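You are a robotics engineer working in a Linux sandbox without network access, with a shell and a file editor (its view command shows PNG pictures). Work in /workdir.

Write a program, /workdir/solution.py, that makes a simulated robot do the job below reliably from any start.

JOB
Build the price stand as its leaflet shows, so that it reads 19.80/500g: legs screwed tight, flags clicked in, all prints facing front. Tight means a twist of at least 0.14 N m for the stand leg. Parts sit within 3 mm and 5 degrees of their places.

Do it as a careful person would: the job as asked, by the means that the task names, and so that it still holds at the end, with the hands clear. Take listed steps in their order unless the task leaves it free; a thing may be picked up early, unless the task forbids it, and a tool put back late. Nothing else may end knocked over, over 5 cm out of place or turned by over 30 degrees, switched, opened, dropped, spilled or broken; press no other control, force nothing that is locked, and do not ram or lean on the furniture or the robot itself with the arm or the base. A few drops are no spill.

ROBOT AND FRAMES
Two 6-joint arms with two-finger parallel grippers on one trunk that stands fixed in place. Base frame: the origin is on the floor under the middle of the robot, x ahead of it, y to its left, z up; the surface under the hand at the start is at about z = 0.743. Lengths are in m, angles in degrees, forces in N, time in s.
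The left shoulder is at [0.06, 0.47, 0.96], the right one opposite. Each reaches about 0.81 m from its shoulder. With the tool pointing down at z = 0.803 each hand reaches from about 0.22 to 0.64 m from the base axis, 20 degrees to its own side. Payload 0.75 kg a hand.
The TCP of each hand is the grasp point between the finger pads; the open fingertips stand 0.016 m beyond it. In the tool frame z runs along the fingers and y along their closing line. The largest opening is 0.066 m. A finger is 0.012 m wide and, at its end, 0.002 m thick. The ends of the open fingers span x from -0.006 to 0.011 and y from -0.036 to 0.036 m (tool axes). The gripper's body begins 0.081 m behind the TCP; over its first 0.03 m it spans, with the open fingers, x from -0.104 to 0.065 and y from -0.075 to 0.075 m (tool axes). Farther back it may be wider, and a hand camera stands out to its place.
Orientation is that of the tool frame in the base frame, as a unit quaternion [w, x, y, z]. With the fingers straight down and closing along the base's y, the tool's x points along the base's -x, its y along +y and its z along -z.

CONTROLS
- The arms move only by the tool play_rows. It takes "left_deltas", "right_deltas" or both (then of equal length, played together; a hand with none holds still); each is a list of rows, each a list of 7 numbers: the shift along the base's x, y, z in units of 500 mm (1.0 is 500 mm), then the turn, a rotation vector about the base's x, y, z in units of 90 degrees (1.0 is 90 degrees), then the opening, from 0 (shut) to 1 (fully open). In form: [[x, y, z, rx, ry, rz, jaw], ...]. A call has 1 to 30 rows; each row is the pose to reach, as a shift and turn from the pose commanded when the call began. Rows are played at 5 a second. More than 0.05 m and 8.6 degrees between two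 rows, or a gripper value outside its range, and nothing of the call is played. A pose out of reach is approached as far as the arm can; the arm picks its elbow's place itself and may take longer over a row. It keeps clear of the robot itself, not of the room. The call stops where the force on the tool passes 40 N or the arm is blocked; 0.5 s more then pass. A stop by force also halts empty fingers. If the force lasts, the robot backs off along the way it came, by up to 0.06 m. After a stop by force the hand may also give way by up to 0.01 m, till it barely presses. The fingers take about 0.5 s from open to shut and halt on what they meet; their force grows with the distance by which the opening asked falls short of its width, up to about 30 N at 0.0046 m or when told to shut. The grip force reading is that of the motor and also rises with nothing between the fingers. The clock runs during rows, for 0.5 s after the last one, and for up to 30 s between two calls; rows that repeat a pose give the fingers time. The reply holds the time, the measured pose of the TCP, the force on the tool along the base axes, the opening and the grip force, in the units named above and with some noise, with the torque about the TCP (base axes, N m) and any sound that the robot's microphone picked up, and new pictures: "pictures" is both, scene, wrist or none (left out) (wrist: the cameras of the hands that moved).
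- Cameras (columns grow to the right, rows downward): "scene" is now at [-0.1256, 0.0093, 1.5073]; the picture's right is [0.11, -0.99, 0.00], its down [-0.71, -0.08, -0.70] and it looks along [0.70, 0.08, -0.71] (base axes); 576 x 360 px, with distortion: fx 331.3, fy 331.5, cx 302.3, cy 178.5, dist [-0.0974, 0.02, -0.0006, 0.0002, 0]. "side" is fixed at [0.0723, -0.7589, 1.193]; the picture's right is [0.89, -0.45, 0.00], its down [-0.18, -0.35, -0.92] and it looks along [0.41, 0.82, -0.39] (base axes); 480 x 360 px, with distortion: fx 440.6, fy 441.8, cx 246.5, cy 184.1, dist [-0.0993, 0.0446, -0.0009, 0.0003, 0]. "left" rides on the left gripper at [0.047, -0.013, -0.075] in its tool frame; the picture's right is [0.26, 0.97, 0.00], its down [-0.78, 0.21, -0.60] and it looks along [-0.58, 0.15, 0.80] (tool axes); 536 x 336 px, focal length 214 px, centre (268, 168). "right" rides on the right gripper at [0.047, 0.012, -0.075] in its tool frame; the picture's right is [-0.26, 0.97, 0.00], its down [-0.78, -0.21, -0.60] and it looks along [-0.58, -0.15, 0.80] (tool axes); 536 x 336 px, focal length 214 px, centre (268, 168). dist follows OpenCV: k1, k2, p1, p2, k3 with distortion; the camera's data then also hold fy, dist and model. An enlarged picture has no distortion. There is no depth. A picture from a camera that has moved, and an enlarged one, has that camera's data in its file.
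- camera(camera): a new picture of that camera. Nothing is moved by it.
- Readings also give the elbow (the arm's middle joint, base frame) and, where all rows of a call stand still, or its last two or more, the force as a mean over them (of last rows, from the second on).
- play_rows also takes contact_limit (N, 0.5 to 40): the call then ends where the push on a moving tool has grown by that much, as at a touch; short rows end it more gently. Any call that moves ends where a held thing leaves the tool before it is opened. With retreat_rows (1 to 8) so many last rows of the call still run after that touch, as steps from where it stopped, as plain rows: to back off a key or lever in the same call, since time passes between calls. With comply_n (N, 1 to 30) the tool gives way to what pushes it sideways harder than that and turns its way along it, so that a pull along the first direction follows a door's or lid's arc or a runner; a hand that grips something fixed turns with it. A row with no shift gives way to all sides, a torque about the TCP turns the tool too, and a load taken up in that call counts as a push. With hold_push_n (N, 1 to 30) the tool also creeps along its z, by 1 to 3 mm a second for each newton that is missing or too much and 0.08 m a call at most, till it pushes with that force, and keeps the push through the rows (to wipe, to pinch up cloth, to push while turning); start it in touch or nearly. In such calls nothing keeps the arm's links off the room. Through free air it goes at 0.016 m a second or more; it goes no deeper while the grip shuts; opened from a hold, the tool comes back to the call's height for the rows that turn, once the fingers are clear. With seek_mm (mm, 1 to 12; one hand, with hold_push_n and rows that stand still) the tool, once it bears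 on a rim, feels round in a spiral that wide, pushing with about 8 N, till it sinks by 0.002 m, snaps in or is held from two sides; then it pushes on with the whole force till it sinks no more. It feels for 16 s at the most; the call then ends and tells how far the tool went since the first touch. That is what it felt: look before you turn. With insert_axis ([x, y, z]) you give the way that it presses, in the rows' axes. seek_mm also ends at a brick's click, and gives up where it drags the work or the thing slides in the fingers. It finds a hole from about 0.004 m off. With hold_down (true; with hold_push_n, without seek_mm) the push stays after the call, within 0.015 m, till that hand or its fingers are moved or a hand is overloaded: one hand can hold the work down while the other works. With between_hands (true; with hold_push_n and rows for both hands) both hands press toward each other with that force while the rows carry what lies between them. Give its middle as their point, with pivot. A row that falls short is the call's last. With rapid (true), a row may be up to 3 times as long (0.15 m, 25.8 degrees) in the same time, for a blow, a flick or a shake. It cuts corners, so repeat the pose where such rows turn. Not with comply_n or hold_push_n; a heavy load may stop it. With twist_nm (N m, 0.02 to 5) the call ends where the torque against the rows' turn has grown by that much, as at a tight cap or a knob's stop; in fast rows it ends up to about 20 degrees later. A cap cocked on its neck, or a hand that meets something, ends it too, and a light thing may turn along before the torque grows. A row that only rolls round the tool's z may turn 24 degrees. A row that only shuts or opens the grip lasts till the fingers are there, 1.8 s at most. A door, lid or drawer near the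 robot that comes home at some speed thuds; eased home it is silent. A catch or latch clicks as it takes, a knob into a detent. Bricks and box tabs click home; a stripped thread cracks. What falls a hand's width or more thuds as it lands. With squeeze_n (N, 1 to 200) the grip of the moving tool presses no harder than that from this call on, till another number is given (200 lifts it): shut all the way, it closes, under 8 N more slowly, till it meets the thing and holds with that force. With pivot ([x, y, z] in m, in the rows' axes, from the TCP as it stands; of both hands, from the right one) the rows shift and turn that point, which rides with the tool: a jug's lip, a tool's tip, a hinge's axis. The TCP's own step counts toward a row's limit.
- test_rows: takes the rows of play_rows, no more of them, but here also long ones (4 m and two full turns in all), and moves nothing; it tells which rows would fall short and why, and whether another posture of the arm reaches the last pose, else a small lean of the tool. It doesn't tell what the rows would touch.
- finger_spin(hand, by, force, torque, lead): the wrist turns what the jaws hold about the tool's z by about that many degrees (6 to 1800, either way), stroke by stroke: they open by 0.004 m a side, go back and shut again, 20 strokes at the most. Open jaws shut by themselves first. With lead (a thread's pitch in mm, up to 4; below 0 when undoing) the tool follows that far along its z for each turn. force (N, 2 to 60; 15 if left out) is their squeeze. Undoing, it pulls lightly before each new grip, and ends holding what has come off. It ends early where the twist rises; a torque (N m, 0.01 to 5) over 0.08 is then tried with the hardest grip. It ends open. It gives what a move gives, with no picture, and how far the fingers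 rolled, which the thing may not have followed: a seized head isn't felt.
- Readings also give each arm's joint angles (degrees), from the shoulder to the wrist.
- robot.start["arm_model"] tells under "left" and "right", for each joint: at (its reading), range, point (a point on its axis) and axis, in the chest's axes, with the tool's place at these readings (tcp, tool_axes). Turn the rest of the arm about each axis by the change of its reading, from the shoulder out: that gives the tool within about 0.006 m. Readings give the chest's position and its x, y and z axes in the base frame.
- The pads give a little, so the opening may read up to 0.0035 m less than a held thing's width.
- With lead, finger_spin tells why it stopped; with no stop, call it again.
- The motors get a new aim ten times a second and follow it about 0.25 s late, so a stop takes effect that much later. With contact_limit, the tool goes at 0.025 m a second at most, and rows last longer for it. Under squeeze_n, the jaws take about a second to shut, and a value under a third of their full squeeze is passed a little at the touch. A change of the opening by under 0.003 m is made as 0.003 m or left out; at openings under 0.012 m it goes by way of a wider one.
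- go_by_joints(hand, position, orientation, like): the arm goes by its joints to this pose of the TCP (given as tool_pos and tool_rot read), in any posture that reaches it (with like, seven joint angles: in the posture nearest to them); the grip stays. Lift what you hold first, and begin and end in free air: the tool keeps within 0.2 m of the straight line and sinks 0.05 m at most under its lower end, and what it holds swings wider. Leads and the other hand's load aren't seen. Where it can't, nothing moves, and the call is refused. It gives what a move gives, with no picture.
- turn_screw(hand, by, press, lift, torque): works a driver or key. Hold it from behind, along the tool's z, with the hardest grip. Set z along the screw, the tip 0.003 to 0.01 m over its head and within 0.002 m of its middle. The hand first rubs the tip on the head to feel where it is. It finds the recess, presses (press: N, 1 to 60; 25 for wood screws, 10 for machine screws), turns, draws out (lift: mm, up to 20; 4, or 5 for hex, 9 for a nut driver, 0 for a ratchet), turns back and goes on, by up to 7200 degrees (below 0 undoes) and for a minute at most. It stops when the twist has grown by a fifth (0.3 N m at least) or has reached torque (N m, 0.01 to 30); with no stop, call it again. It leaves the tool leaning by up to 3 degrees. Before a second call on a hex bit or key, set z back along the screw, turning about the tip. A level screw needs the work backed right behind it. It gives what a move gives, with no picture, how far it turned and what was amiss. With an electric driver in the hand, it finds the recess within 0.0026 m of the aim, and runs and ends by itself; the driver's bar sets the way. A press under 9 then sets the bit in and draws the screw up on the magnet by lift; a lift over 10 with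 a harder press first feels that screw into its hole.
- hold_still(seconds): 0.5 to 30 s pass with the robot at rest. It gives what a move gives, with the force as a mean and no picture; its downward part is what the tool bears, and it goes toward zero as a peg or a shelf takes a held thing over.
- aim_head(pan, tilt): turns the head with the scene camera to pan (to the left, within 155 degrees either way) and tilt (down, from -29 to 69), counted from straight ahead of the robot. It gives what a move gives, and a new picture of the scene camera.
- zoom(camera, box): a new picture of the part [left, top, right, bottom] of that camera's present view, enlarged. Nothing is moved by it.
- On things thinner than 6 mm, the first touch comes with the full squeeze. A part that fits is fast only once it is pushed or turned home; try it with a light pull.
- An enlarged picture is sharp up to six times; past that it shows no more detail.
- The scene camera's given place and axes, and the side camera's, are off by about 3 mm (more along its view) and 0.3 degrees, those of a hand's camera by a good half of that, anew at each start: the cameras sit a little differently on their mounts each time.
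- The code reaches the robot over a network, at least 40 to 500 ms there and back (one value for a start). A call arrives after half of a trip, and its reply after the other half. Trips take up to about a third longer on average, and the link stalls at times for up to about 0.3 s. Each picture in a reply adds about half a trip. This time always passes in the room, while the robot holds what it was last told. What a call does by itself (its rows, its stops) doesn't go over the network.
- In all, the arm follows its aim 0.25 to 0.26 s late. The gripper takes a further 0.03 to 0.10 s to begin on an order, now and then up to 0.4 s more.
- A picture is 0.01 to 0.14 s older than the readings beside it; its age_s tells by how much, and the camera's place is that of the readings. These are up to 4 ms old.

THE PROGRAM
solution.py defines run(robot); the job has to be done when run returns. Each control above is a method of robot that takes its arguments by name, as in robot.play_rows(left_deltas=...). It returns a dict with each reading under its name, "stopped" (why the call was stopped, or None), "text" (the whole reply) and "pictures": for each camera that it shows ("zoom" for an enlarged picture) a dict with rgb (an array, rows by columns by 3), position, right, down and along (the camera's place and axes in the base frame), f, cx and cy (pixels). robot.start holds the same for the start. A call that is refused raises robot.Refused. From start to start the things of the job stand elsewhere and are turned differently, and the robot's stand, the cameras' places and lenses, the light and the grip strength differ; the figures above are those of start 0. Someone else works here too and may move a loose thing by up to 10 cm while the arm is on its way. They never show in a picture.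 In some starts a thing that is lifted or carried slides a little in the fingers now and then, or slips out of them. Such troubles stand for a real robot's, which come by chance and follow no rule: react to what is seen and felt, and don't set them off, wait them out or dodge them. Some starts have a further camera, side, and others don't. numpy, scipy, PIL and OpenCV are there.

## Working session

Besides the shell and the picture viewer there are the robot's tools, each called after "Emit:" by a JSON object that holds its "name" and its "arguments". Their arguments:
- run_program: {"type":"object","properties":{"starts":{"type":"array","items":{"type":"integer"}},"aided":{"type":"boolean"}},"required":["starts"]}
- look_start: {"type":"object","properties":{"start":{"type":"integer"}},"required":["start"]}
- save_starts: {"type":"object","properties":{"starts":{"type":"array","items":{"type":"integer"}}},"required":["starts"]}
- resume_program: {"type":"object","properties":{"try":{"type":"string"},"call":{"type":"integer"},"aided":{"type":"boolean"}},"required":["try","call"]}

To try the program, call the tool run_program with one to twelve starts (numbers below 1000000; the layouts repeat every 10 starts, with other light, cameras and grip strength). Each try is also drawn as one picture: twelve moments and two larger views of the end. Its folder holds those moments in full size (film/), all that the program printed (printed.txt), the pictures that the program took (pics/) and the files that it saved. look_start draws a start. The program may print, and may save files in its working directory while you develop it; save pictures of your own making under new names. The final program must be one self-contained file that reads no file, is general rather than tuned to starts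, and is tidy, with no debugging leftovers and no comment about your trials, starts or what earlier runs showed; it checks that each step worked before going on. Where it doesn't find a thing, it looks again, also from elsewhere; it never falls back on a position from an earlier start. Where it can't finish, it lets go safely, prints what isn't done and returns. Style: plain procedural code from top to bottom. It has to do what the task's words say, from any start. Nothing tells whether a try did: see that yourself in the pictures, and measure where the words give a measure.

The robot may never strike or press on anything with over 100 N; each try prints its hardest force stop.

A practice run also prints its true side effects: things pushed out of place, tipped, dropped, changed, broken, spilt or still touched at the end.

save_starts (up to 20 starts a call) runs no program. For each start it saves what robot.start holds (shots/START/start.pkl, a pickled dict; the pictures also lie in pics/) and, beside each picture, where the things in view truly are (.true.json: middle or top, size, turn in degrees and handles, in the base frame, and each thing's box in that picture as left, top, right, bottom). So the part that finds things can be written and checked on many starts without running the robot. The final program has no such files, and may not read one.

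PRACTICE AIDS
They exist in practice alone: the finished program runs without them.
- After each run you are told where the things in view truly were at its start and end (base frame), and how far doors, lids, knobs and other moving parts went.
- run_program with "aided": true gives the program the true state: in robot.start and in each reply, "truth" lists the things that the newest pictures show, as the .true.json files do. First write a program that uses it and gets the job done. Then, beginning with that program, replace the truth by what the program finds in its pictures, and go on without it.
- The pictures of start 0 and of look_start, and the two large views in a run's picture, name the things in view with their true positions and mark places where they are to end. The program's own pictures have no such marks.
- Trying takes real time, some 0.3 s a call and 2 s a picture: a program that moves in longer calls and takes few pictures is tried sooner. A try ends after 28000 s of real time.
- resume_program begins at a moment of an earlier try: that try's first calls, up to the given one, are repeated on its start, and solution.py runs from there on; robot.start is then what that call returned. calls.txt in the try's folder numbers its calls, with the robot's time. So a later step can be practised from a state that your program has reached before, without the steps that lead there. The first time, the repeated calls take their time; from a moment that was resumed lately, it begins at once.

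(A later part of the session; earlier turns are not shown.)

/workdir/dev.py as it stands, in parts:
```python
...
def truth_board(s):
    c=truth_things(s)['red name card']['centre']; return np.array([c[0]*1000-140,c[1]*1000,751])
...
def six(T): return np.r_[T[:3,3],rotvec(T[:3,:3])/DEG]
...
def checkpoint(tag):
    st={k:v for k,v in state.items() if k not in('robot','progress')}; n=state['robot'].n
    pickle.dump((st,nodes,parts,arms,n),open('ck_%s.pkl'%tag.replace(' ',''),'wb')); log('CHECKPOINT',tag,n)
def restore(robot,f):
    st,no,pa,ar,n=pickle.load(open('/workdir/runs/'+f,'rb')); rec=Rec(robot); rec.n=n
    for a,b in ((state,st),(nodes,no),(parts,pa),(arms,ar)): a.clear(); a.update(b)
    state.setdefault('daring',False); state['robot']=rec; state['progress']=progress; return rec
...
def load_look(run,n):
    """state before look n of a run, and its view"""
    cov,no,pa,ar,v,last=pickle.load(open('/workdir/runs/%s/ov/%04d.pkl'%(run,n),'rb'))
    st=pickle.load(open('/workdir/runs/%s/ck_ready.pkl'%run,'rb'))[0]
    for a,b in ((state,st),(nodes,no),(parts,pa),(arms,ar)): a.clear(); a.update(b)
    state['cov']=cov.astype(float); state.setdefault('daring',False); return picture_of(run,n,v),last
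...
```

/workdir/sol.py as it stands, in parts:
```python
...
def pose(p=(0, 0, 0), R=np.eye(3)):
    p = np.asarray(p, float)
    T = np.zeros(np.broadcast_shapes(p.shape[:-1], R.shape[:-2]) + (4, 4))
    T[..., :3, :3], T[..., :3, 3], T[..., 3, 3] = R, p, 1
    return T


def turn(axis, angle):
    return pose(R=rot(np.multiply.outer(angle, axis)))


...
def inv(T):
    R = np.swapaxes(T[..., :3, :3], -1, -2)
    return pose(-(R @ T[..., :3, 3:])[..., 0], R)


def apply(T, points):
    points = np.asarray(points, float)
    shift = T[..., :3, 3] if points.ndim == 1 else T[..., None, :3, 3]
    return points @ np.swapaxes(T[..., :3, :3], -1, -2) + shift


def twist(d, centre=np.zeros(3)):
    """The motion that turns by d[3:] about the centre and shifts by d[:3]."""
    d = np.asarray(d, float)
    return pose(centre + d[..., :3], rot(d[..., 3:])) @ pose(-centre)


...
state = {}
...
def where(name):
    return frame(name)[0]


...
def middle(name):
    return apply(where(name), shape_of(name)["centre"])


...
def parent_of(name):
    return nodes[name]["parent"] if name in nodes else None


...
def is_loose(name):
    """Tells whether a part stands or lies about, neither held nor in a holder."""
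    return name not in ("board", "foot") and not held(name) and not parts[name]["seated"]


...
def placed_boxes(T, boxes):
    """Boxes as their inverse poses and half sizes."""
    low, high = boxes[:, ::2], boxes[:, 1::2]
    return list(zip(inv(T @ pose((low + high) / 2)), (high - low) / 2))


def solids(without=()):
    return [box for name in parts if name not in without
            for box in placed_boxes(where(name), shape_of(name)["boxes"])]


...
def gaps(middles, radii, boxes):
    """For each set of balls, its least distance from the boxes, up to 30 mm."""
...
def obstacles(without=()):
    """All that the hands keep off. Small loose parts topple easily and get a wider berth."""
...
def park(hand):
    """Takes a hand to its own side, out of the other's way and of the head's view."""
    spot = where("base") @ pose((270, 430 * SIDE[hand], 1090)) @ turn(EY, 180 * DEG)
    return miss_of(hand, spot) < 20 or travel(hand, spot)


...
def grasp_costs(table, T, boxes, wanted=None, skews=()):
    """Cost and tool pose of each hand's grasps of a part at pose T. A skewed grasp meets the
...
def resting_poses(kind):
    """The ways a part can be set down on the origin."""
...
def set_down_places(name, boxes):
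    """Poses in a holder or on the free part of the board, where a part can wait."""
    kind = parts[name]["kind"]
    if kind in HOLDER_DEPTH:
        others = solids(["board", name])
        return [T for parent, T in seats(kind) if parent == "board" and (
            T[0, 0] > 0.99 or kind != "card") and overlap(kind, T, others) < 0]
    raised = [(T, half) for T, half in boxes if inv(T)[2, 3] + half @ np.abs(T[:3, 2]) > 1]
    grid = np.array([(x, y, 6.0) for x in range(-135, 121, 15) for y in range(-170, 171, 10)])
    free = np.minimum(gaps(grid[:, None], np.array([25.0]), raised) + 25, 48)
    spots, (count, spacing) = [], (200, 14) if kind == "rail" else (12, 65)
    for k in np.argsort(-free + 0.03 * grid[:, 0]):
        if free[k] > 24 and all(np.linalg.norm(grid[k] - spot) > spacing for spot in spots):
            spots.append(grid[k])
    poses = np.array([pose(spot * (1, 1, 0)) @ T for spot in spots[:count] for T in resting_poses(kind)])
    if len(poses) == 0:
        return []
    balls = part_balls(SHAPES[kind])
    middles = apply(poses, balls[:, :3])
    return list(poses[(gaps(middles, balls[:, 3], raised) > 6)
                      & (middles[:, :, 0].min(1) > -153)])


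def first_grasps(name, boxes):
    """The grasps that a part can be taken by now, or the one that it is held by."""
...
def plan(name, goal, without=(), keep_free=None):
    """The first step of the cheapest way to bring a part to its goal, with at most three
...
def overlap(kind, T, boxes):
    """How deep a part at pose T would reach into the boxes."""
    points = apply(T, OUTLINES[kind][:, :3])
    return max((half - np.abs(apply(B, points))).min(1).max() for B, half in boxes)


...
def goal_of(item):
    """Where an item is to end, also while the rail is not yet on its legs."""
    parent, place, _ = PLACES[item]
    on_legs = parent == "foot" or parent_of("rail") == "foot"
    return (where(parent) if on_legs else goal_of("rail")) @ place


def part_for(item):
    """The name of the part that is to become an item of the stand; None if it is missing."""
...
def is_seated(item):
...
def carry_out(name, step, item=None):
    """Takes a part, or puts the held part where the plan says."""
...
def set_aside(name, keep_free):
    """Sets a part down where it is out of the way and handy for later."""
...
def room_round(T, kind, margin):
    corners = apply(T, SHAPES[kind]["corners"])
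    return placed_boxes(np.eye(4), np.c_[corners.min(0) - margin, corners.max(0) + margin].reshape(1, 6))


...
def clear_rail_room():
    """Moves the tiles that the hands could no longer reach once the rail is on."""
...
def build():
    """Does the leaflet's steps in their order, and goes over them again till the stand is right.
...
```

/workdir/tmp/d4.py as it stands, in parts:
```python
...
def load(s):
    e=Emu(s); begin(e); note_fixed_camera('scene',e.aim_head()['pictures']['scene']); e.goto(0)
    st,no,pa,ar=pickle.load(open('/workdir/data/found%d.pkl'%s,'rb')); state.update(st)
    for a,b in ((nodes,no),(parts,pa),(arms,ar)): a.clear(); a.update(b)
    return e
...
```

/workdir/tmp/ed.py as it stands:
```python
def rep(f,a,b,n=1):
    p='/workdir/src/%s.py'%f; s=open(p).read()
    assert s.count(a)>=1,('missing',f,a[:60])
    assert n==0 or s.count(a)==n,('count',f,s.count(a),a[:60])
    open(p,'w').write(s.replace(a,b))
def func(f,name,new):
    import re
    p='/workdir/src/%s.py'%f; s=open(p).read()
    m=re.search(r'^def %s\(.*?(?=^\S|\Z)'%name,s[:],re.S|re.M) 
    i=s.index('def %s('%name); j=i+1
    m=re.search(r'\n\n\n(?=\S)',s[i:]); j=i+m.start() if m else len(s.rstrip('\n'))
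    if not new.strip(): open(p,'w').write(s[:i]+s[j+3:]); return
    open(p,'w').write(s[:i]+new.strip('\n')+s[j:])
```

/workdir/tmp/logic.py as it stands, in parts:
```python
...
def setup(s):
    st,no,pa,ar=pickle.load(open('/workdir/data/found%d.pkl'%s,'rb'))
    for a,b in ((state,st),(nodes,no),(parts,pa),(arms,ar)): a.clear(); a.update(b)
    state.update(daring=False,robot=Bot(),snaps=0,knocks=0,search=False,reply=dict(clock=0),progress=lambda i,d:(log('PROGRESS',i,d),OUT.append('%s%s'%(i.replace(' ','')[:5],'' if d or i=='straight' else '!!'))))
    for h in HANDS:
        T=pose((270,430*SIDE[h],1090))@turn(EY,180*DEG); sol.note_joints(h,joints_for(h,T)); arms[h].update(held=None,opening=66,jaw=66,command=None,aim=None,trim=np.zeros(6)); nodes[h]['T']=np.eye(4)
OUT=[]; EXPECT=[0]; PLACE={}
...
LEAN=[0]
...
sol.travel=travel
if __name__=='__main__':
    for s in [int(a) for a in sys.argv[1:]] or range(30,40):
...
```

```bash
cd /workdir; awk '/PROGRESS right leg/{f=1} f' runs/027_start148/log.txt | grep -v "^   part t" | cut -c1-200 | head -150
```

```text
PROGRESS right leg True 856.4
   part card board [140.1  -0.    0.7   0.1   0.1   0. ]  
   part star board [-124.7   60.    16.3    0.1   -0.2    0.1]  
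   part round board [-124.7  -60.1   16.6    0.    -0.3    0.3]  
   part rail board [  77.6  -29.3   -0.2    0.1    0.1 -178.6]  
   part foot board [-24.8   1.5   0.    0.    0.   -1. ]  
   part leg 1 foot [  0.1 -80.3  12.5  -0.1  -0.5  -0. ]  
   part leg 0 foot [ -0.2  80.1  12.3   0.1  -0.1 -60. ]  
CHECKPOINT right leg 509
# 509 t=856 set_aside tile30 3 [[[ 24.8  -1.1 -48.    0.    0.    1. ] [ 22. 153.  48.]] [[  34.3   -1.1 -117.     0.     0.     1. ] [  6.5 120.   21. ]]]
## 509 t=856 plan tile30 3 [-33.2  35.7 109.8   0.    0.   -1. ]
## 509 plan -> {hand=right tool=[ -86.2  -93.    56.9  -98.  -119.7  -26.2] width=10.00 cost=7.95 target=[-135. -140.   28.    0.    0.   90.] final=False} cpu 1
## 509 t=856 grip tile30 3 {hand=right tool=[ -86.2  -93.    56.9  -98.  -119.7  -26.2] width=10.00 cost=7.95 target=[-135. -140.   28.    0.    0.   90.] final=False} <function carry_out.<locals>.<la
  move 510 left 15 miss [1.2 1.7 0.5] open 40.3  trim [0. 0. 0.] 
  move 512 right 13 miss [-2.3  1.4  2.2] open 18.6  trim [0. 0. 0.] 
  look 514 scene board 0.90 foot 0.99 star 0.90 round 0.89 leg_1 0.79 leg_0 0.91 tile30_2 0.89 *tile30_3 0.98
  look 515 right board 0.95 foot 1.00 round 1.00 leg_1 0.93 *tile30_3 1.00
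  move 516 right 5 miss [-1.1  0.2  1.4] open 18.6  trim [ 1.3 -0.6 -1.4] 
  look 517 scene board 0.90 foot 0.99 star 0.91 round 0.91 leg_1 0.78 leg_0 0.84 tile30_2 0.89 *tile30_3 0.97
  look 518 right board 0.98 foot 1.00 round 1.00 leg_1 0.98 *tile30_3 1.00
  move 519 right 3 miss [0.2 0.3 2.4] open 18.6  trim [ 1.2 -0.2 -1.5] 
  look 520 scene board 0.89 foot 1.00 star 0.91 round 0.90 leg_1 0.81 leg_0 0.88 tile30_2 0.89 *tile30_3 0.97
  look 521 right board 0.96 foot 1.00 round 1.00 leg_1 0.96 *tile30_3 1.00
  move 522 right 1 miss [ 0.2 -0.4  1.2] open 18.6  trim [ 0.3 -0.1 -2. ] 
  look 523 scene board 0.89 foot 1.00 star 0.90 round 0.92 leg_1 0.84 leg_0 0.90 tile30_2 0.89 *tile30_3 0.95
  look 524 right board 0.97 foot 1.00 round 1.00 leg_1 0.96 *tile30_3 1.00
## 525 grip -> True cpu 1
  move 526 right 6 miss [-0.5 -0.3 -3.8] open 9.0 [ -87.7  -83.8   57.5   -0.    -0.3 -169. ] inhand [  -5.6    0.    29.2 -110.4  110.4  -29.6] trim [ 0.3 -0.1 -2. ] 
  look 527 scene board 0.88 foot 0.99 star 0.91 round 0.88 leg_1 0.67 leg_0 0.79 tile30_2 0.88 *tile30_3 0.98
  look 528 right board 1.00 foot 1.00 round 0.76 leg_1 0.85 *tile30_3 0.98
## 528 t=880 plan tile30 3 [-33.2  35.7 109.8   0.    0.   -1. ]
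## 528 plan -> {hand=right tool=[ -86.   -93.6   85.7  -98.6 -119.5  -26.1] width=10.00 cost=9.25 target=[-135. -140.   28.    0.    0.   90.] final=False} cpu 0
## 528 t=880 put tile30 3 board [-135. -140.   28.    0.    0.   90.] 0
  move 530 right 43 miss [ 1.3 -1.4  1.3] open 8.7 [-133.5 -141.8   49.4   -0.2    0.    89.6] inhand [  -5.3    0.    28.9 -110.5  110.6  -28.3] trim [0. 0. 0.] 
  look 532 scene board 0.96 foot 1.00 round 0.89 leg_1 0.92
  look 533 right board 0.87 *tile30_3 0.96
  move 534 right 4 miss [-0.6 -1.4 -0.2] open 8.7 [-136.4 -140.7   29.9   -0.1    0.1   90.1] inhand [  -5.6    0.1   29.3 -110.5  110.8  -28.7] trim [-0.9  1.  -1. ] 
  look 535 scene board 0.97 foot 0.97 round 0.85 leg_1 0.93
  look 536 right board 0.92 *tile30_3 0.95
  move 537 right 2 miss [-0.1  0.8  3.1] open 8.7 [-135.  -137.8   28.9    0.1   -0.2   90.4] inhand [  -5.6    0.1   29.3 -110.5  110.8  -28.7] trim [-0.1  1.3 -0.6] 
  look 538 scene board 0.98 foot 0.97 round 0.87 leg_1 0.96
  look 539 right board 0.97 *tile30_3 0.95
### 539 t=897 let_go tile30 3 board [-135. -140.   28.    0.    0.   90.] False
  move 542 right 6 miss [-0.6  1.4 -0.9] open 18.8  trim [-0.1  1.3 -0.6] 
  look 543 scene board 0.93 foot 1.00 star 0.89 round 0.89 leg_1 0.80
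  look 544 right board 0.92 foot 1.00 round 1.00 tile30_2 1.00 *tile30_3 1.00
### 544 let_go -> None cpu 0
## 544 put -> True cpu 2
# 544 set_aside -> True cpu 5
# 544 t=902 fit rail
## 544 t=902 plan rail [-24.9   1.8  62.    0.    0.   -1. ]
## 544 plan -> None cpu 0
## 544 t=902 clear_way rail rail
### 544 t=902 plan rail [-24.9   1.8  62.    0.    0.   -1. ] [card]
### 544 plan -> None cpu 1
### 544 t=902 plan rail [-24.9   1.8  62.    0.    0.   -1. ] [star]
### 544 plan -> None cpu 0
### 544 t=902 plan rail [-24.9   1.8  62.    0.    0.   -1. ] [round]
### 544 plan -> None cpu 0
### 544 t=902 plan rail [-24.9   1.8  62.    0.    0.   -1. ] [tile30 3]
### 544 plan -> None cpu 1
### 544 t=902 plan rail [-24.9   1.8  62.    0.    0.   -1. ] [star card]
### 544 plan -> None cpu 1
### 544 t=902 plan rail [-24.9   1.8  62.    0.    0.   -1. ] [round star card]
### 544 plan -> None cpu 0
## 544 clear_way -> False cpu 3
## 544 t=902 plan rail [-24.9   1.8  62.    0.    0.   -1. ]
## 544 plan -> None cpu 1
## 544 t=902 clear_way rail rail
### 544 t=902 plan rail [-24.9   1.8  62.    0.    0.   -1. ] [card]
### 544 plan -> None cpu 1
### 544 t=902 plan rail [-24.9   1.8  62.    0.    0.   -1. ] [star]
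### 544 plan -> None cpu 1
### 544 t=902 plan rail [-24.9   1.8  62.    0.    0.   -1. ] [round]
### 544 plan -> None cpu 1
### 544 t=902 plan rail [-24.9   1.8  62.    0.    0.   -1. ] [tile30 3]
### 544 plan -> None cpu 1
### 544 t=902 plan rail [-24.9   1.8  62.    0.    0.   -1. ] [star card]
### 544 plan -> None cpu 1
### 544 t=902 plan rail [-24.9   1.8  62.    0.    0.   -1. ] [round star card]
### 544 plan -> None cpu 1
## 544 clear_way -> False cpu 4
## 544 t=902 plan rail [-24.9   1.8  62.    0.    0.   -1. ]
## 544 plan -> None cpu 1
## 544 t=902 clear_way rail rail
### 544 t=902 plan rail [-24.9   1.8  62.    0.    0.   -1. ] [card]
### 544 plan -> None cpu 1
### 544 t=902 plan rail [-24.9   1.8  62.    0.    0.   -1. ] [star]
### 544 plan -> None cpu 1
### 544 t=902 plan rail [-24.9   1.8  62.    0.    0.   -1. ] [round]
### 544 plan -> None cpu 1
### 544 t=902 plan rail [-24.9   1.8  62.    0.    0.   -1. ] [tile30 3]
### 544 plan -> None cpu 1
### 544 t=902 plan rail [-24.9   1.8  62.    0.    0.   -1. ] [star card]
### 544 plan -> None cpu 1
### 544 t=902 plan rail [-24.9   1.8  62.    0.    0.   -1. ] [round star card]
### 544 plan -> None cpu 1
## 544 clear_way -> False cpu 4
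## 544 t=902 plan rail [-24.9   1.8  62.    0.    0.   -1. ]
## 544 plan -> None cpu 1
## 544 t=902 clear_way rail rail
### 544 t=902 plan rail [-24.9   1.8  62.    0.    0.   -1. ] [card]
### 544 plan -> None cpu 1
### 544 t=902 plan rail [-24.9   1.8  62.    0.    0.   -1. ] [star]
### 544 plan -> None cpu 1
### 544 t=902 plan rail [-24.9   1.8  62.    0.    0.   -1. ] [round]
### 544 plan -> None cpu 1
### 544 t=902 plan rail [-24.9   1.8  62.    0.    0.   -1. ] [tile30 3]
### 544 plan -> None cpu 1
### 544 t=902 plan rail [-24.9   1.8  62.    0.    0.   -1. ] [star card]
### 544 plan -> None cpu 1
### 544 t=902 plan rail [-24.9   1.8  62.    0.    0.   -1. ] [round star card]
### 544 plan -> None cpu 1
## 544 clear_way -> False cpu 4
# 544 fit -> False cpu 16
PROGRESS rail False 902.3
   part card board [140.1  -0.    0.7   0.1   0.1   0. ]  
   part star board [-124.6   60.    16.3    0.1   -0.2    0.1]  
   part round board [-124.7  -60.1   16.6    0.    -0.2    0.3]  
   part rail board [  77.6  -29.3   -0.2    0.1    0.1 -178.6]  
   part foot board [-24.9   1.8   0.    0.    0.   -1. ]  
   part leg 1 foot [  0.2 -80.2  12.2   0.2  -0.2   0.1]  
   part leg 0 foot [ -0.2  80.1  12.3   0.1  -0.1 -60. ]  
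CHECKPOINT rail 544
  move 546 right 26 miss [-0.  -0.2  0.5] open 18.8  trim [0. 0. 0.] 
>> 546 Not done: rail, yuan, one, nine, point, eight, zero, weight, card, star, round
   part card board [140.1  -0.    0.7   0.1   0.1   0. ]  
   part star board [-124.6   60.    16.3    0.1   -0.2    0.1]  
   part round board [-124.7  -60.1   16.6    0.    -0.2    0.3]  
   part rail board [  77.6  -29.3   -0.2    0.1    0.1 -178.6]  
   part foot board [-24.9   1.8   0.    0.    0.   -1. ]  
   part leg 1 foot [  0.2 -80.2  12.2   0.2  -0.2   0.1]  
   part leg 0 foot [ -0.2  80.1  12.3   0.1  -0.1 -60. ]  
```

```bash
cd /workdir && cat > tmp/g4.py <<'E'
from dev import *
class R: n=0
restore(R(),'027_start148/ck_rail.pkl')
print(six(inv(where('base'))), [six(where(n)).round(0) for n in parts if n.startswith('tile')])
name='rail'; goal=goal_of('rail')
for daring in (False,True):
    state['daring']=daring
    boxes=obstacles([name])
    table,taking,tools,sq=first_grasps(name,boxes)
    giving=grasp_costs(table,goal,boxes)[0]
    for h in (0,1):
        print('take',h,[(k,six(table['T'][k]).round(0).tolist(),round(taking[h,k],1)) for k in np.flatnonzero(np.isfinite(taking[h]))][:12])
        print('give',h,len(np.flatnonzero(np.isfinite(giving[h]))),np.flatnonzero(np.isfinite(giving[h])))
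    pl=set_down_places(name,boxes); print(len(pl),[six(T)[[0,1,5]].round(0).tolist() for T in pl][:60])
print(len(table['T']))
E
./py tmp/g4.py; ls runs/027_start148/ov | head -3
```

```text
0017.pkl
0017_scene.jpg
0037.pklTraceback (most recent call last):
  File "/workdir/tmp/g4.py", line 3, in <module>
    restore(R(),'027_start148/ck_rail.pkl')
    ~~~~~~~^^^^^^^^^^^^^^^^^^^^^^^^^^^^^^^^
  File "/workdir/dev.py", line 122, in restore
    st,no,pa,ar,n=pickle.load(open('/workdir/runs/'+f,'rb')); rec=Rec(robot); rec.n=n
                                                                  ~~~^^^^^^^
  File "/workdir/dev.py", line 57, in __init__
    def __init__(s,robot): s.robot=robot; s.start=robot.start; s.Refused=robot.Refused; s.log=[]; s.n=0
                                                  ^^^^^^^^^^^
AttributeError: 'R' object has no attribute 'start'
```

View /workdir/runs/027_start148/film.png

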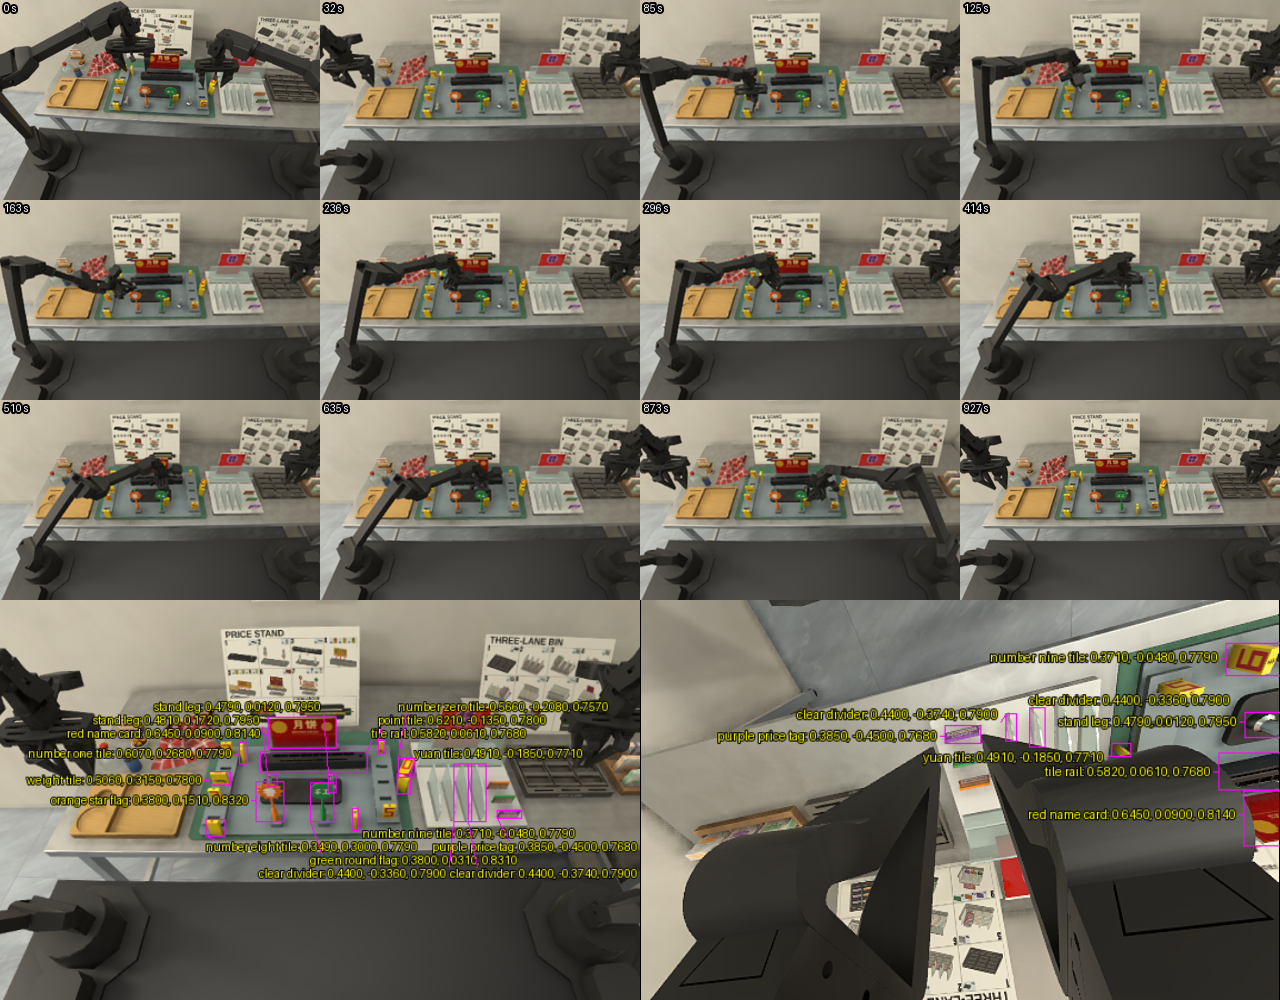

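```bash
cd /workdir && sed -i 's/^class R: n=0/class R: n=0; start=None; Refused=ValueError/' tmp/g4.py && ./py tmp/g4.py; grep -E "plan|put rail|set_aside" runs/025_start128/log.txt | awk '/plan rail/{f=1} f' | head -24 | cut -c1-220
```

```text
[510.83  82.64 749.9   -0.05  -0.01  -0.8 ] [array([ 116., -225.,   29.,    0.,    1.,   -1.]), array([ -0., 225.,  29.,   0.,  -0.,  -0.]), array([116., 225.,  29.,  -0.,  -0.,  -0.]), array([-58., 225.,  29.,   0.,  -1.,  -0.]), array([-116., -225.,   29.,    0.,   -1.,    0.]), array([-134., -138.,   28.,    0.,    0.,   90.]), array([-157.,  209.,   28.,    0.,    0.,  175.]), array([102., 179.,  28.,  -0.,  -0.,  95.]), array([ -13., -276.,   19.,   -1.,    0.,  137.]), array([  62., -299.,    5.,    7.,   82.,  -36.])]
take 0 [(np.int64(35), [0.0, -7.0, 35.0, -116.0, -116.0, -21.0], np.float64(4.2)), (np.int64(36), [0.0, -2.0, 37.0, -116.0, 116.0, 21.0], np.float64(4.3)), (np.int64(37), [0.0, -8.0, 34.0, -110.0, -110.0, -30.0], np.float64(4.0)), (np.int64(38), [0.0, -5.0, 36.0, -110.0, 110.0, 30.0], np.float64(4.0)), (np.int64(39), [0.0, -10.0, 33.0, -104.0, -104.0, -38.0], np.float64(4.0)), (np.int64(40), [0.0, -7.0, 35.0, -104.0, 104.0, 38.0], np.float64(4.0)), (np.int64(41), [0.0, -9.0, 34.0, -98.0, 98.0, 45.0], np.float64(4.2)), (np.int64(78), [0.0, -19.0, 36.0, -122.0, -122.0, -11.0], np.float64(5.8)), (np.int64(79), [0.0, -15.0, 37.0, -122.0, 122.0, 11.0], np.float64(6.0)), (np.int64(80), [0.0, -22.0, 35.0, -116.0, -116.0, -21.0], np.float64(5.2)), (np.int64(81), [0.0, -17.0, 37.0, -116.0, 116.0, 21.0], np.float64(5.3)), (np.int64(82), [0.0, -23.0, 34.0, -110.0, -110.0, -30.0], np.float64(5.1))]
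give 0 62 [ 21  22  23  24  25  26  27  28  29  30  31  32  67  68  69  70  71  72  73  74  75  76  77 111 112 113 114 115 116 117 118 119 120 121 122 123 124 160 161 162 163 164 165 166 167 168 205 206 207
 208 209 210 211 212 213 214 215 216 217 218 219 220]
take 1 []
give 1 19 [ 39  40  41  42  84  85  86  87  88  89 133 175 176 177 178 179 180 181 182]
32 [[45.0, -140.0, 90.0], [45.0, -140.0, -90.0], [60.0, -140.0, 90.0], [60.0, -140.0, -90.0], [75.0, 0.0, 0.0], [75.0, 0.0, 180.0], [75.0, -30.0, 0.0], [75.0, -30.0, 180.0], [75.0, -140.0, 90.0], [75.0, -140.0, -90.0], [90.0, -140.0, 90.0], [90.0, -140.0, -90.0], [60.0, -40.0, 165.0], [60.0, -40.0, -15.0], [60.0, -20.0, 0.0], [60.0, -20.0, 180.0], [60.0, 0.0, 0.0], [60.0, 0.0, 180.0], [60.0, 20.0, 0.0], [60.0, 20.0, 180.0], [90.0, -10.0, 0.0], [90.0, -10.0, 180.0], [90.0, 10.0, 0.0], [90.0, 10.0, 180.0], [45.0, -160.0, 90.0], [45.0, -160.0, -90.0], [60.0, -160.0, 90.0], [60.0, -160.0, -90.0], [75.0, -160.0, 90.0], [75.0, -160.0, -90.0], [90.0, -160.0, 90.0], [90.0, -160.0, -90.0]]
take 0 [(np.int64(35), [0.0, -7.0, 35.0, -116.0, -116.0, -21.0], np.float64(4.2)), (np.int64(36), [0.0, -2.0, 37.0, -116.0, 116.0, 21.0], np.float64(4.3)), (np.int64(37), [0.0, -8.0, 34.0, -110.0, -110.0, -30.0], np.float64(4.0)), (np.int64(38), [0.0, -5.0, 36.0, -110.0, 110.0, 30.0], np.float64(4.0)), (np.int64(39), [0.0, -10.0, 33.0, -104.0, -104.0, -38.0], np.float64(4.0)), (np.int64(40), [0.0, -7.0, 35.0, -104.0, 104.0, 38.0], np.float64(4.0)), (np.int64(41), [0.0, -9.0, 34.0, -98.0, 98.0, 45.0], np.float64(4.2)), (np.int64(78), [0.0, -19.0, 36.0, -122.0, -122.0, -11.0], np.float64(5.8)), (np.int64(79), [0.0, -15.0, 37.0, -122.0, 122.0, 11.0], np.float64(6.0)), (np.int64(80), [0.0, -22.0, 35.0, -116.0, -116.0, -21.0], np.float64(5.2)), (np.int64(81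), [0.0, -17.0, 37.0, -116.0, 116.0, 21.0], np.float64(5.3)), (np.int64(82), [0.0, -23.0, 34.0, -110.0, -110.0, -30.0], np.float64(5.1))]
give 0 62 [ 21  22  23  24  25  26  27  28  29  30  31  32  67  68  69  70  71  72  73  74  75  76  77 111 112 113 114 115 116 117 118 119 120 121 122 123 124 160 161 162 163 164 165 166 167 168 205 206 207
 208 209 210 211 212 213 214 215 216 217 218 219 220]
take 1 [(np.int64(206), [0.0, 40.0, 32.0, 91.0, 91.0, -52.0], np.float64(10.2)), (np.int64(207), [0.0, 39.0, 34.0, 98.0, 98.0, -45.0], np.float64(7.9))]
give 1 19 [ 39  40  41  42  84  85  86  87  88  89 133 175 176 177 178 179 180 181 182]
32 [[45.0, -140.0, 90.0], [45.0, -140.0, -90.0], [60.0, -140.0, 90.0], [60.0, -140.0, -90.0], [75.0, -30.0, 0.0], [75.0, -30.0, 180.0], [75.0, 0.0, 0.0], [75.0, 0.0, 180.0], [75.0, -140.0, 90.0], [75.0, -140.0, -90.0], [90.0, -140.0, 90.0], [90.0, -140.0, -90.0], [60.0, -40.0, 165.0], [60.0, -40.0, -15.0], [60.0, -20.0, 0.0], [60.0, -20.0, 180.0], [60.0, 0.0, 0.0], [60.0, 0.0, 180.0], [60.0, 20.0, 0.0], [60.0, 20.0, 180.0], [90.0, 10.0, 0.0], [90.0, 10.0, 180.0], [90.0, -20.0, 0.0], [90.0, -20.0, 180.0], [45.0, -160.0, 90.0], [45.0, -160.0, -90.0], [60.0, -160.0, 90.0], [60.0, -160.0, -90.0], [75.0, -160.0, 90.0], [75.0, -160.0, -90.0], [90.0, -160.0, 90.0], [90.0, -160.0, -90.0]]
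230
## 436 t=752 plan rail [-26.2   0.7  62.    0.    0.   -1.2]
## 436 plan -> {hand=left tool=[  73.3  -21.    33.5  122.6 -110.    49.9] width=38 cost=9.69 target=[ 45. 140.   0.  -0.  -0. -90.] final=False} cpu 0
## 455 t=777 plan rail [-26.1   0.7  62.    0.    0.   -1.2]
## 455 plan -> {hand=left tool=[  72.5  -20.4   62.1  122.3 -110.8   49.2] width=38 cost=41.93 target=[ 60.  20.   0.   0.   0. 180.] final=False} cpu 0
## 455 t=777 put rail board [ 60.  20.   0.   0.   0. 180.] 0
## 471 t=791 plan rail [-26.1   0.7  62.    0.    0.   -1.2]
## 471 plan -> {hand=left tool=[ 54.4  17.1  36.3 117.4 117.7  18.9] width=38 cost=4.35 target=[-26.1   0.7  62.    0.    0.   -1.2] final=True} cpu 0
## 490 t=812 plan rail [-26.1   0.7  62.    0.    0.   -1.2]
## 490 plan -> {hand=left tool=[ 55.8  15.7  69.4 116.9 117.6  18.7] width=38 cost=3.13 target=[-26.1   0.7  62.    0.    0.   -1.2] final=True} cpu 0
## 490 t=812 put rail foot [ 0.  0. 62.  0.  0.  0.] 13.00
## 518 t=857 plan tile30 6 [-33.  103.1 109.8   0.   -0.   -1.2]
## 518 plan -> {hand=right tool=[ -15.  -277.4   51.2  -65.3  147.1   10.9] width=10.00 cost=5.96 target=[-135. -100.   28.    0.    0.  120.] final=False} cpu 1
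## 534 t=877 plan tile30 6 [-33.1 103.2 109.7   0.   -0.   -1.2]
## 534 plan -> {hand=right tool=[ -14.1 -276.9   85.6  -65.   147.4   11.3] width=10.00 cost=7.37 target=[-135. -100.   28.    0.    0.  120.] final=False} cpu 1
## 550 t=894 plan tile30 6 [-32.9 103.2 109.7   0.   -0.   -1.2]
## 550 plan -> {hand=left tool=[-136.2 -100.3   59.9  -41.2  154.7    7.1] width=10.00 cost=0.77 target=[-32.9 103.2 109.7   0.   -0.   -1.2] final=True} cpu 0
## 566 t=914 plan tile30 6 [-32.9 103.2 109.7   0.   -0.   -1.2]
## 566 plan -> {hand=left tool=[-135.9 -101.1   94.6  -40.9  154.9    7. ] width=10.00 cost=3.17 target=[-32.9 103.2 109.7   0.   -0.   -1.2] final=True} cpu 0
## 584 t=943 plan tile30 4 [-33.7  69.5 109.8   0.   -0.   -1.3]
## 584 plan -> {hand=left tool=[  97.6  178.1   58.9 -178.5   -8.2  -16. ] width=10.00 cost=0.18 target=[-33.7  69.5 109.8   0.   -0.   -1.3] final=True} cpu 0
## 599 t=958 plan tile30 4 [-33.8  69.5 109.8   0.   -0.   -1.3]
## 599 plan -> {hand=left tool=[  97.9  176.6   94.4 -177.4   -7.5  -21.3] width=10.00 cost=3.07 target=[-33.8  69.5 109.8   0.   -0.   -1.3] final=True} cpu 0
## 620 t=986 plan tile30 3 [-34.2  35.3 109.7   0.   -0.   -1.4]
## 620 plan -> {hand=left tool=[-140.1 -138.8   58.  -177.2   -0.1  -31.4] width=10.00 cost=0.74 target=[-34.2  35.3 109.7   0.   -0.   -1.4] final=True} cpu 0
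```

```bash
cd /workdir && cat > tmp/g5.py <<'E'
from dev import *
for f in sorted(glob.glob('runs/02[4-7]_*/ck_ready.pkl')):
    st,no,pa,ar,n=pickle.load(open(f,'rb')); s=int(f.split('start')[1].split('/')[0])
    b=six(inv(no['base']['T'])); t=truth_board(s)
    ev=[l.split(None,3)[1:] for l in open(f.replace('ck_ready.pkl','log.txt')) if re.match(r'#+ \d+ t=\d+ lose',l)]
    print(s,(b[:3]-t).round(1),b[5].round(1),[(e[0],e[2].strip()[5:]) for e in ev][:6])
E
./py tmp/g5.py
```

```text
110 [ 2.2 -0.4  1.7] -0.2 [('1058', 'card')]
111 [-0.2  1.9  0.7] 0.4 []
113 [-1.   1.6 -0.7] -0.4 [('834', 'card')]
114 [1.2 3.9 1.2] 0.3 [('514', 'tile30 7'), ('1018', 'card')]
115 [ 7.9 -3.  -1.2] -0.2 []
116 [ 3.6  2.6 -3.9] 0.3 [('431', 'tile30 7'), ('658', 'tile30 7')]
118 [ 4.6 -6.6  0.5] -0.8 []
120 [ 3.  -1.4  1.6] -0.0 []
121 [1.4 3.4 1. ] 0.6 []
122 [ 1.6  0.8 -3.9] -0.1 [('363', 'tile30 2')]
123 [-2.   2.5  0. ] -0.3 [('598', 'tile30 4')]
124 [ 2.8  3.4 -0.2] 0.1 []
127 [0.7 1.4 1.2] -0.1 []
128 [ 3.5 -3.9  0.1] -0.6 [('1150', 'round')]
129 [ 4.6  0.3 -1.8] 0.2 []
130 [ 4.3 -0.9  0.8] -0.1 [('906', 'star'), ('911', 'card'), ('913', 'round'), ('914', 'tile16'), ('915', 'tile44'), ('917', 'tile30 4')]
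131 [ 1.3  4.6 -0.7] 0.2 [('95', 'leg 0'), ('255', 'leg 1')]
132 [ 1.2 -0.7 -2. ] -0.2 [('825', 'star'), ('831', 'card'), ('835', 'tile44'), ('836', 'tile30 3'), ('837', 'tile30 4'), ('839', 'tile30 6')]
133 [-1.  -1.7 -0.5] -0.0 [('586', 'tile30 7'), ('736', 'tile30 5'), ('760', 'tile30 5'), ('1025', 'star')]
134 [ 1.   5.4 -2.1] 0.1 []
135 [ 8.2 -4.2  0.1] -0.2 []
136 [ 1.7  3.5 -3. ] 0.4 [('796', 'star'), ('801', 'card'), ('804', 'tile16'), ('805', 'tile44'), ('807', 'tile30 4'), ('808', 'tile30 5')]
138 [ 5.5 -7.3  1. ] -0.6 [('1017', 'star'), ('1022', 'card'), ('1025', 'tile16'), ('1026', 'tile44'), ('1029', 'tile30 5'), ('1030', 'tile30 6')]
137 [-0.1  0.3  4.5] -0.0 []
139 [ 5.9 -0.1 -4.7] 0.1 []
140 [ 4.2  0.1 -1.5] -0.1 []
141 [1.  4.6 2.1] 0.6 []
142 [ 2.2 -1.  -1.2] -0.0 []
143 [-1.5  1.1 -2.6] 0.0 []
146 [0.1 6.7 1.3] 0.1 []
148 [ 6.  -6.3 -4.3] -0.6 [('53', 'leg 0')]
```

```bash
cd /workdir && show(){ grep -nE "^#+ [0-9]+ t=[0-9]+ lose" runs/$1/log.txt | head -$2 | cut -d: -f1 | while read n; do echo "--- $1"; sed -n "$((n-5)),$((n+7))p" runs/$1/log.txt | sed -E 's/(board|foot|rail|card|star|round|leg_.|tile[0-9_]+) [01]\.[0-9]+ //g' | cut -c1-170; done; }; show 027_start148 1; show 026_start131 2; show 026_start133 3
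```

```text
--- 027_start148
  look 50 scene *leg_0 0.92
  look 51 left *leg_0 0.89
## 52 grip -> True cpu 1
   TEXT 53 stopped in row 6 (left hand): the held thing left the tool; the commanded pose is now the measured one
  move 53 left 6 miss [ 0.3 -0.1 -2.4] open 0.0 [-132.4  170.5   47.8   -2.1   96.3    0.8] inhand [ 36.8  -0.    5.8   0.2 -80.   -0.3] trim [ 0.1 -0.5  0. ] STOPPED
## 53 t=85 lose leg 0
## 53 t=85 survey
  move 55 left 10 miss [ 0.7 -0.7  1.1] open 0.0  trim [0. 0. 0.] 
  look 58 scene tile16 0.95
### 59 t=89 adopt {kind=leg rest=lying mark=1.49}
## 59 survey -> None cpu 15
## 59 t=89 plan leg 0 [-24.5  79.9  17.5   0.    0.   -0.1]
## 59 plan -> {hand=left tool=[-91.4 171.4  22.5  -2.1 176.    0.1] width=18 cost=8.97 target=[  45.   150.    13.9 -134.4    0.   119.7] final=False} cpu 0
--- 026_start131
## 94 t=148 put leg 0 foot [ 0.  80.  17.5  0.   0.   0. ] 6.50
   TEXT 95 heard: thud
   TEXT 95 stopped in row 6 (left hand): the held thing left the tool; the commanded pose is now the measured one
  move 95 left 22 miss [ 55.7  85.8 105.1] open 0.0 [  80.9  175.3  186.3  132.7    1.3 -120.8] inhand [  32.2   -0.2   27.6   -0.4 -120.4    0.3] trim [0. 0. 0.] STOPPED
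  TRAVEL FAILED left [-21.   86.2  85.8 117.6  67.5 -67.4]
### 95 t=152 lose leg 0
## 95 put -> False cpu 0
## 95 t=152 survey
  move 98 left 26 miss [ 0.8 -0.  -0.1] open 0.0  trim [0. 0. 0.] 
  look 101 scene *card 0.99
  look 102 scene tile16 0.84
### 105 t=161 adopt {kind=leg rest=lying mark=1.31}
## 105 survey -> None cpu 13
--- 026_start131
  look 252 scene *leg_1 0.82
  look 253 right *leg_1 0.80
## 254 grip -> True cpu 1
   TEXT 255 stopped in row 10 (right hand): the held thing left the tool; the commanded pose is now the measured one
  move 255 right 6 miss [ 0.1 -0.4 -0.9] open 0.0 [  14.6 -119.8   49.3   73.8   74.2  -65.9] inhand [-23.6   0.   33.8 163.1   0.   76.1] trim [-0.5  0.6  0.5] STOPPED
## 255 t=481 lose leg 1
## 255 t=481 survey
  move 257 right 16 miss [ 0.9 -0.1  0.3] open 0.0  trim [0. 0. 0.] 
  look 260 scene tile16 0.89
### 261 t=487 adopt {kind=leg rest=lying mark=1.42}
## 261 survey -> None cpu 10
## 261 t=487 plan leg 1 [-24.4 -80.4  17.5   0.    0.   -0.1]
## 261 plan -> {hand=right tool=[   9.  -164.8   23.2  120.3 -129.1    4.9] width=18 cost=9.72 target=[  15.  -120.    13.9   74.1   74.1  -66. ] final=False} cpu 0
--- 026_start133
  look 583 scene *tile30_7 0.78
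  look 584 left *tile30_7 0.78
## 585 grip -> True cpu 1
   TEXT 586 stopped in row 7 (left hand): the held thing left the tool; the commanded pose is now the measured one
  move 586 left 6 miss [1.9 0.1 1.1] open 0.0 [ 62.4 138.8  39.6 -40.1  82.3  33.6] inhand [  17.    -0.    23.7    0.  -120.    -0. ] trim [-1.2  0.  -0.7] STOPPED
## 586 t=839 lose tile30 7
## 586 t=839 survey
  move 588 left 13 miss [-0.6  0.1 -0.6] open 0.0  trim [0. 0. 0.] 
  look 591 scene *card 0.83
  look 592 scene tile16 1.00
  move 594 left 9 miss [-2.7 -0.8  1.5] open 0.0  trim [0. 0. 0.] 
  look 595 left tile30_6 0.96
  move 604 left 9 miss [-0.3  0.9  1.2] open 0.0  trim [0. 0. 0.] 
--- 026_start133
  look 730 scene tile16 0.95
  look 731 right *tile30_5 0.87
  move 732 right 1 miss [0.2 0.2 0.2] open 38.9  trim [0.9 0.9 3.6] 
  look 733 scene tile16 0.95
  look 734 right *tile30_5 0.90
### 736 t=1043 lose tile30 5
  move 737 right 6 miss [ 1.1 -0.2  0.6] open 43.3  trim [0.4 0.2 1.2] 
## 737 grip -> False cpu 1
## 737 t=1046 survey
  move 738 right 14 miss [2.1 0.1 1.5] open 43.3  trim [0. 0. 0.] 
  look 741 scene *card 0.83
  look 742 scene tile16 1.00
  move 743 left 9 miss [-0.7 -0.8 -0.6] open 0.0  trim [0. 0. 0.] 
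--- 026_start133
  move 754 left 21 miss [ 0.1 -0.6 -0.7] open 0.0  trim [0. 0. 0.] 
  move 756 right 28 miss [ 2.9  1.7 -1.5] open 64.8  trim [0. 0. 0.] 
  look 758 scene *card 0.80
  look 759 scene tile16 0.95
  look 760 right *tile30_5 0.04
### 760 t=1092 lose tile30 5
  move 761 right 1 miss [ 1.6  0.7 -1.2] open 64.8  trim [-1.8 -1.   0.9] 
## 761 grip -> False cpu 1
## 761 t=1094 survey
  move 763 right 28 miss [ 0.4 -0.7  0.5] open 64.8  trim [0. 0. 0.] 
  look 766 scene *card 0.83
  look 767 scene tile16 1.00
### 768 t=1102 adopt {kind=tile30 rest=lying mark=1.83}
```

```bash
cd /workdir/tmp && cat > e9c.py <<'E'
from ed import *
func('p7','clear_way','''
def in_the_way(name, goal):
    """Yields each loose part whose absence would let a part get to its goal, with the first step
    then. The nearest come first, and last those that are in the way together with others."""
    needed = {part_for(item) for item in PLACES if not is_seated(item)} - {None, name}
    others = sorted(needed, key=lambda other: min(
        np.linalg.norm(apply(where(other), OUTLINES[parts[other]["kind"]][:, :3]) - point, axis=1).min()
        for point in (middle(name), goal[:3, 3])))
    step = plan(name, goal, others)
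    if step is None:
        return
    for other in others:
        alone = plan(name, goal, [other])
        if alone:
            yield other, alone
    for other in sorted(others[::-1], key=lambda other: other not in HOLDER_DEPTH):
        fewer = [each for each in others if each != other]
        also = plan(name, goal, fewer)
        if also:
            others, step = fewer, also
    for other in others:
        yield other, step


def clear_way(name, item):
    """Moves a loose part that keeps the hands from an item or from its place. The card and the
    flags cannot be set down, so one hand holds them up while the other moves the item out."""
    goal = goal_of(item)
    for other, step in in_the_way(name, goal):
        if other not in HOLDER_DEPTH:
            moved = set_aside(other, [box for T in (where(name), step["target"], goal)
                                      for box in room_round(T, parts[name]["kind"], 35)])
        else:
            keep_free = room_round(where(other), other, 20)
            arms[step["hand"]]["held"] = name
            lift = plan(other, where(other))
            arms[step["hand"]]["held"] = None
            moved = bool(lift) and carry_out(other, lift) and park(lift["hand"]) and set_aside(name, keep_free)
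        if moved or state["search"] or any(map(held, parts)):
            return moved
    return False
''')
rep('p4','''    return list(poses[(gaps(middles, balls[:, 3], raised) > 6)''','''    return list(poses[(gaps(middles, balls[:, 3], raised) > (3 if state["daring"] else 6))''')
E
python3 e9c.py && cat > rnd.py <<'E'
"""random dry runs of the planner: python rnd.py first last"""
from logic import *
import logic
def perturb(r,moves):
    nodes['base']['T']=twist(np.r_[r.normal(0,3.5,2),r.normal(0,1.5),0,0,r.normal(0,0.4)*DEG])@nodes['base']['T']
    for h in HANDS: nodes[h+' joints']['T']=nodes[h+' joints']['T']+r.normal(0,0.15,6)*DEG
    nodes['foot']['T']=nodes['foot']['T']@twist(np.r_[r.normal(0,2,2),0,0,0,r.normal(0,0.8)*DEG])
    loose=[part_for(i) for i in PLACES if parent_of(part_for(i))=='board' and is_loose(part_for(i))]
    for n in loose: nodes[n]['T']=twist(np.r_[r.normal(0,0.7,2),0,0,0,r.normal(0,1 if n!='rail' else .2)*DEG],middle(n))@nodes[n]['T']
    done=[]
    for n in r.permutation(loose)[:moves]:
        n=str(n); kind=parts[n]['kind']; boxes=solids([n])+placed_boxes(np.eye(4),SURROUNDINGS)
        for _ in range(200):
            a=r.uniform(0,2*np.pi); p=middle(n)+r.uniform(20,100)*np.array([np.cos(a),np.sin(a),0])
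            if kind=='rail': T=pose(p*(1,1,0))@turn(EZ,r.normal(0,10)*DEG)@pose(R=where(n)[:3,:3])
            else:
                ws=resting_poses(kind); T=pose(p*(1,1,0))@turn(EZ,r.uniform(0,7))@ws[r.integers(len(ws))]
            c=apply(T,SHAPES[kind]['corners'])
            if np.abs(c[:,0]).max()<160 and np.abs(c[:,1]).max()<260 and overlap(kind,up(3)@T,boxes)<-2.5:
                nodes[n]['T']=T; done.append('%s>%s'%(n.replace(' ','_'),six(T)[[0,1,2]].round(0))); break
    return done
if __name__=='__main__':
    for seed in (range(int(sys.argv[1]),int(sys.argv[2]),int(sys.argv[3])) if len(sys.argv)==4 else map(int,sys.argv[1:])):
        os.makedirs('/workdir/tmp/w/r%d'%seed,exist_ok=True); os.chdir('/workdir/tmp/w/r%d'%seed); open('log.txt','w'); setup(30+seed%10); OUT.clear(); t=time.time(); LEAN[0]=0
        mv=perturb(np.random.default_rng(seed),(seed//10)%3)
        try: res=sol.build()
        except Exception: res=traceback.format_exc()[-700:]
        if res: checkpoint('end')
        print(seed,'ok' if not res else 'FAIL '+str(res[0] if isinstance(res,list) else res),'grips',sum(o in('l','r') for o in OUT),'T?'*OUT.count('T?'),' '.join(mv),'%.0fs'%(time.time()-t),flush=True)
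E
cd .. && cat > tmp/g4.py <<'E'
from logic import *
os.chdir('/workdir/tmp/w'); open('log.txt','w')
class R: n=0; start=None; Refused=ValueError
setup(38); keep={k:state[k] for k in('robot','progress','reply')}
restore(R(),'027_start148/ck_rightleg.pkl'); state.update(keep); sol.clear_rail_room(); print(sol.fit('rail'),OUT)
E
./py tmp/g4.py; grep -E "plan ->|clear_way|set_aside|put " tmp/w/log.txt | cut -c1-200; cat py
```

```text
True ['r', 'l', 'l']
# 0 t=0 set_aside tile30 3 [[[ 24.8  -1.1 -48.    0.    0.    1. ] [ 22. 153.  48.]] [[  34.3   -1.1 -117.     0.     0.     1. ] [  6.5 120.   21. ]]]
## 0 plan -> {hand=right tool=[ -86.2  -93.    56.9  -98.  -119.7  -26.2] width=10.00 cost=7.95 target=[-135. -140.   28.    0.    0.   90.] final=False} cpu 1
## 5 plan -> {hand=right tool=[ -86.1  -92.9   92.   -98.  -119.7  -26.2] width=10.00 cost=9.26 target=[-135. -140.   28.    0.    0.   90.] final=False} cpu 1
## 5 t=17 put tile30 3 board [-135. -140.   28.    0.    0.   90.] 0
## 10 put -> True cpu 1
# 10 set_aside -> True cpu 3
## 10 plan -> {hand=left tool=[  73.7  -21.3   33.4  122.6 -110.    49.8] width=38 cost=14.25 target=[ 75. 140.   0.  -0.  -0. -90.] final=False} cpu 0
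## 15 plan -> {hand=left tool=[  73.7  -21.3   68.5  122.6 -110.    49.8] width=38 cost=11.77 target=[ 75. 140.   0.  -0.  -0. -90.] final=False} cpu 0
## 15 t=57 put rail board [ 75. 140.   0.  -0.  -0. -90.] 0
## 20 put -> True cpu 5
## 20 plan -> {hand=left tool=[  62.2  140.    37.    -0.  -180.    -0. ] width=38 cost=5.09 target=[-24.8   1.5  62.    0.    0.   -1. ] final=True} cpu 0
## 24 plan -> {hand=left tool=[ 62.3 140.   72.    0.  180.   -0. ] width=38 cost=3.87 target=[-24.8   1.5  62.    0.    0.   -1. ] final=True} cpu 0
## 24 t=95 put rail foot [ 0.  0. 62.  0.  0.  0.] 13.00
## 30 put -> True cpu 0
#!/bin/bash
export OMP_NUM_THREADS=1 OPENBLAS_NUM_THREADS=1 PYTHONPATH=/workdir:$PYTHONPATH; cd /workdir; ./build.sh; exec python3 "$@"
```

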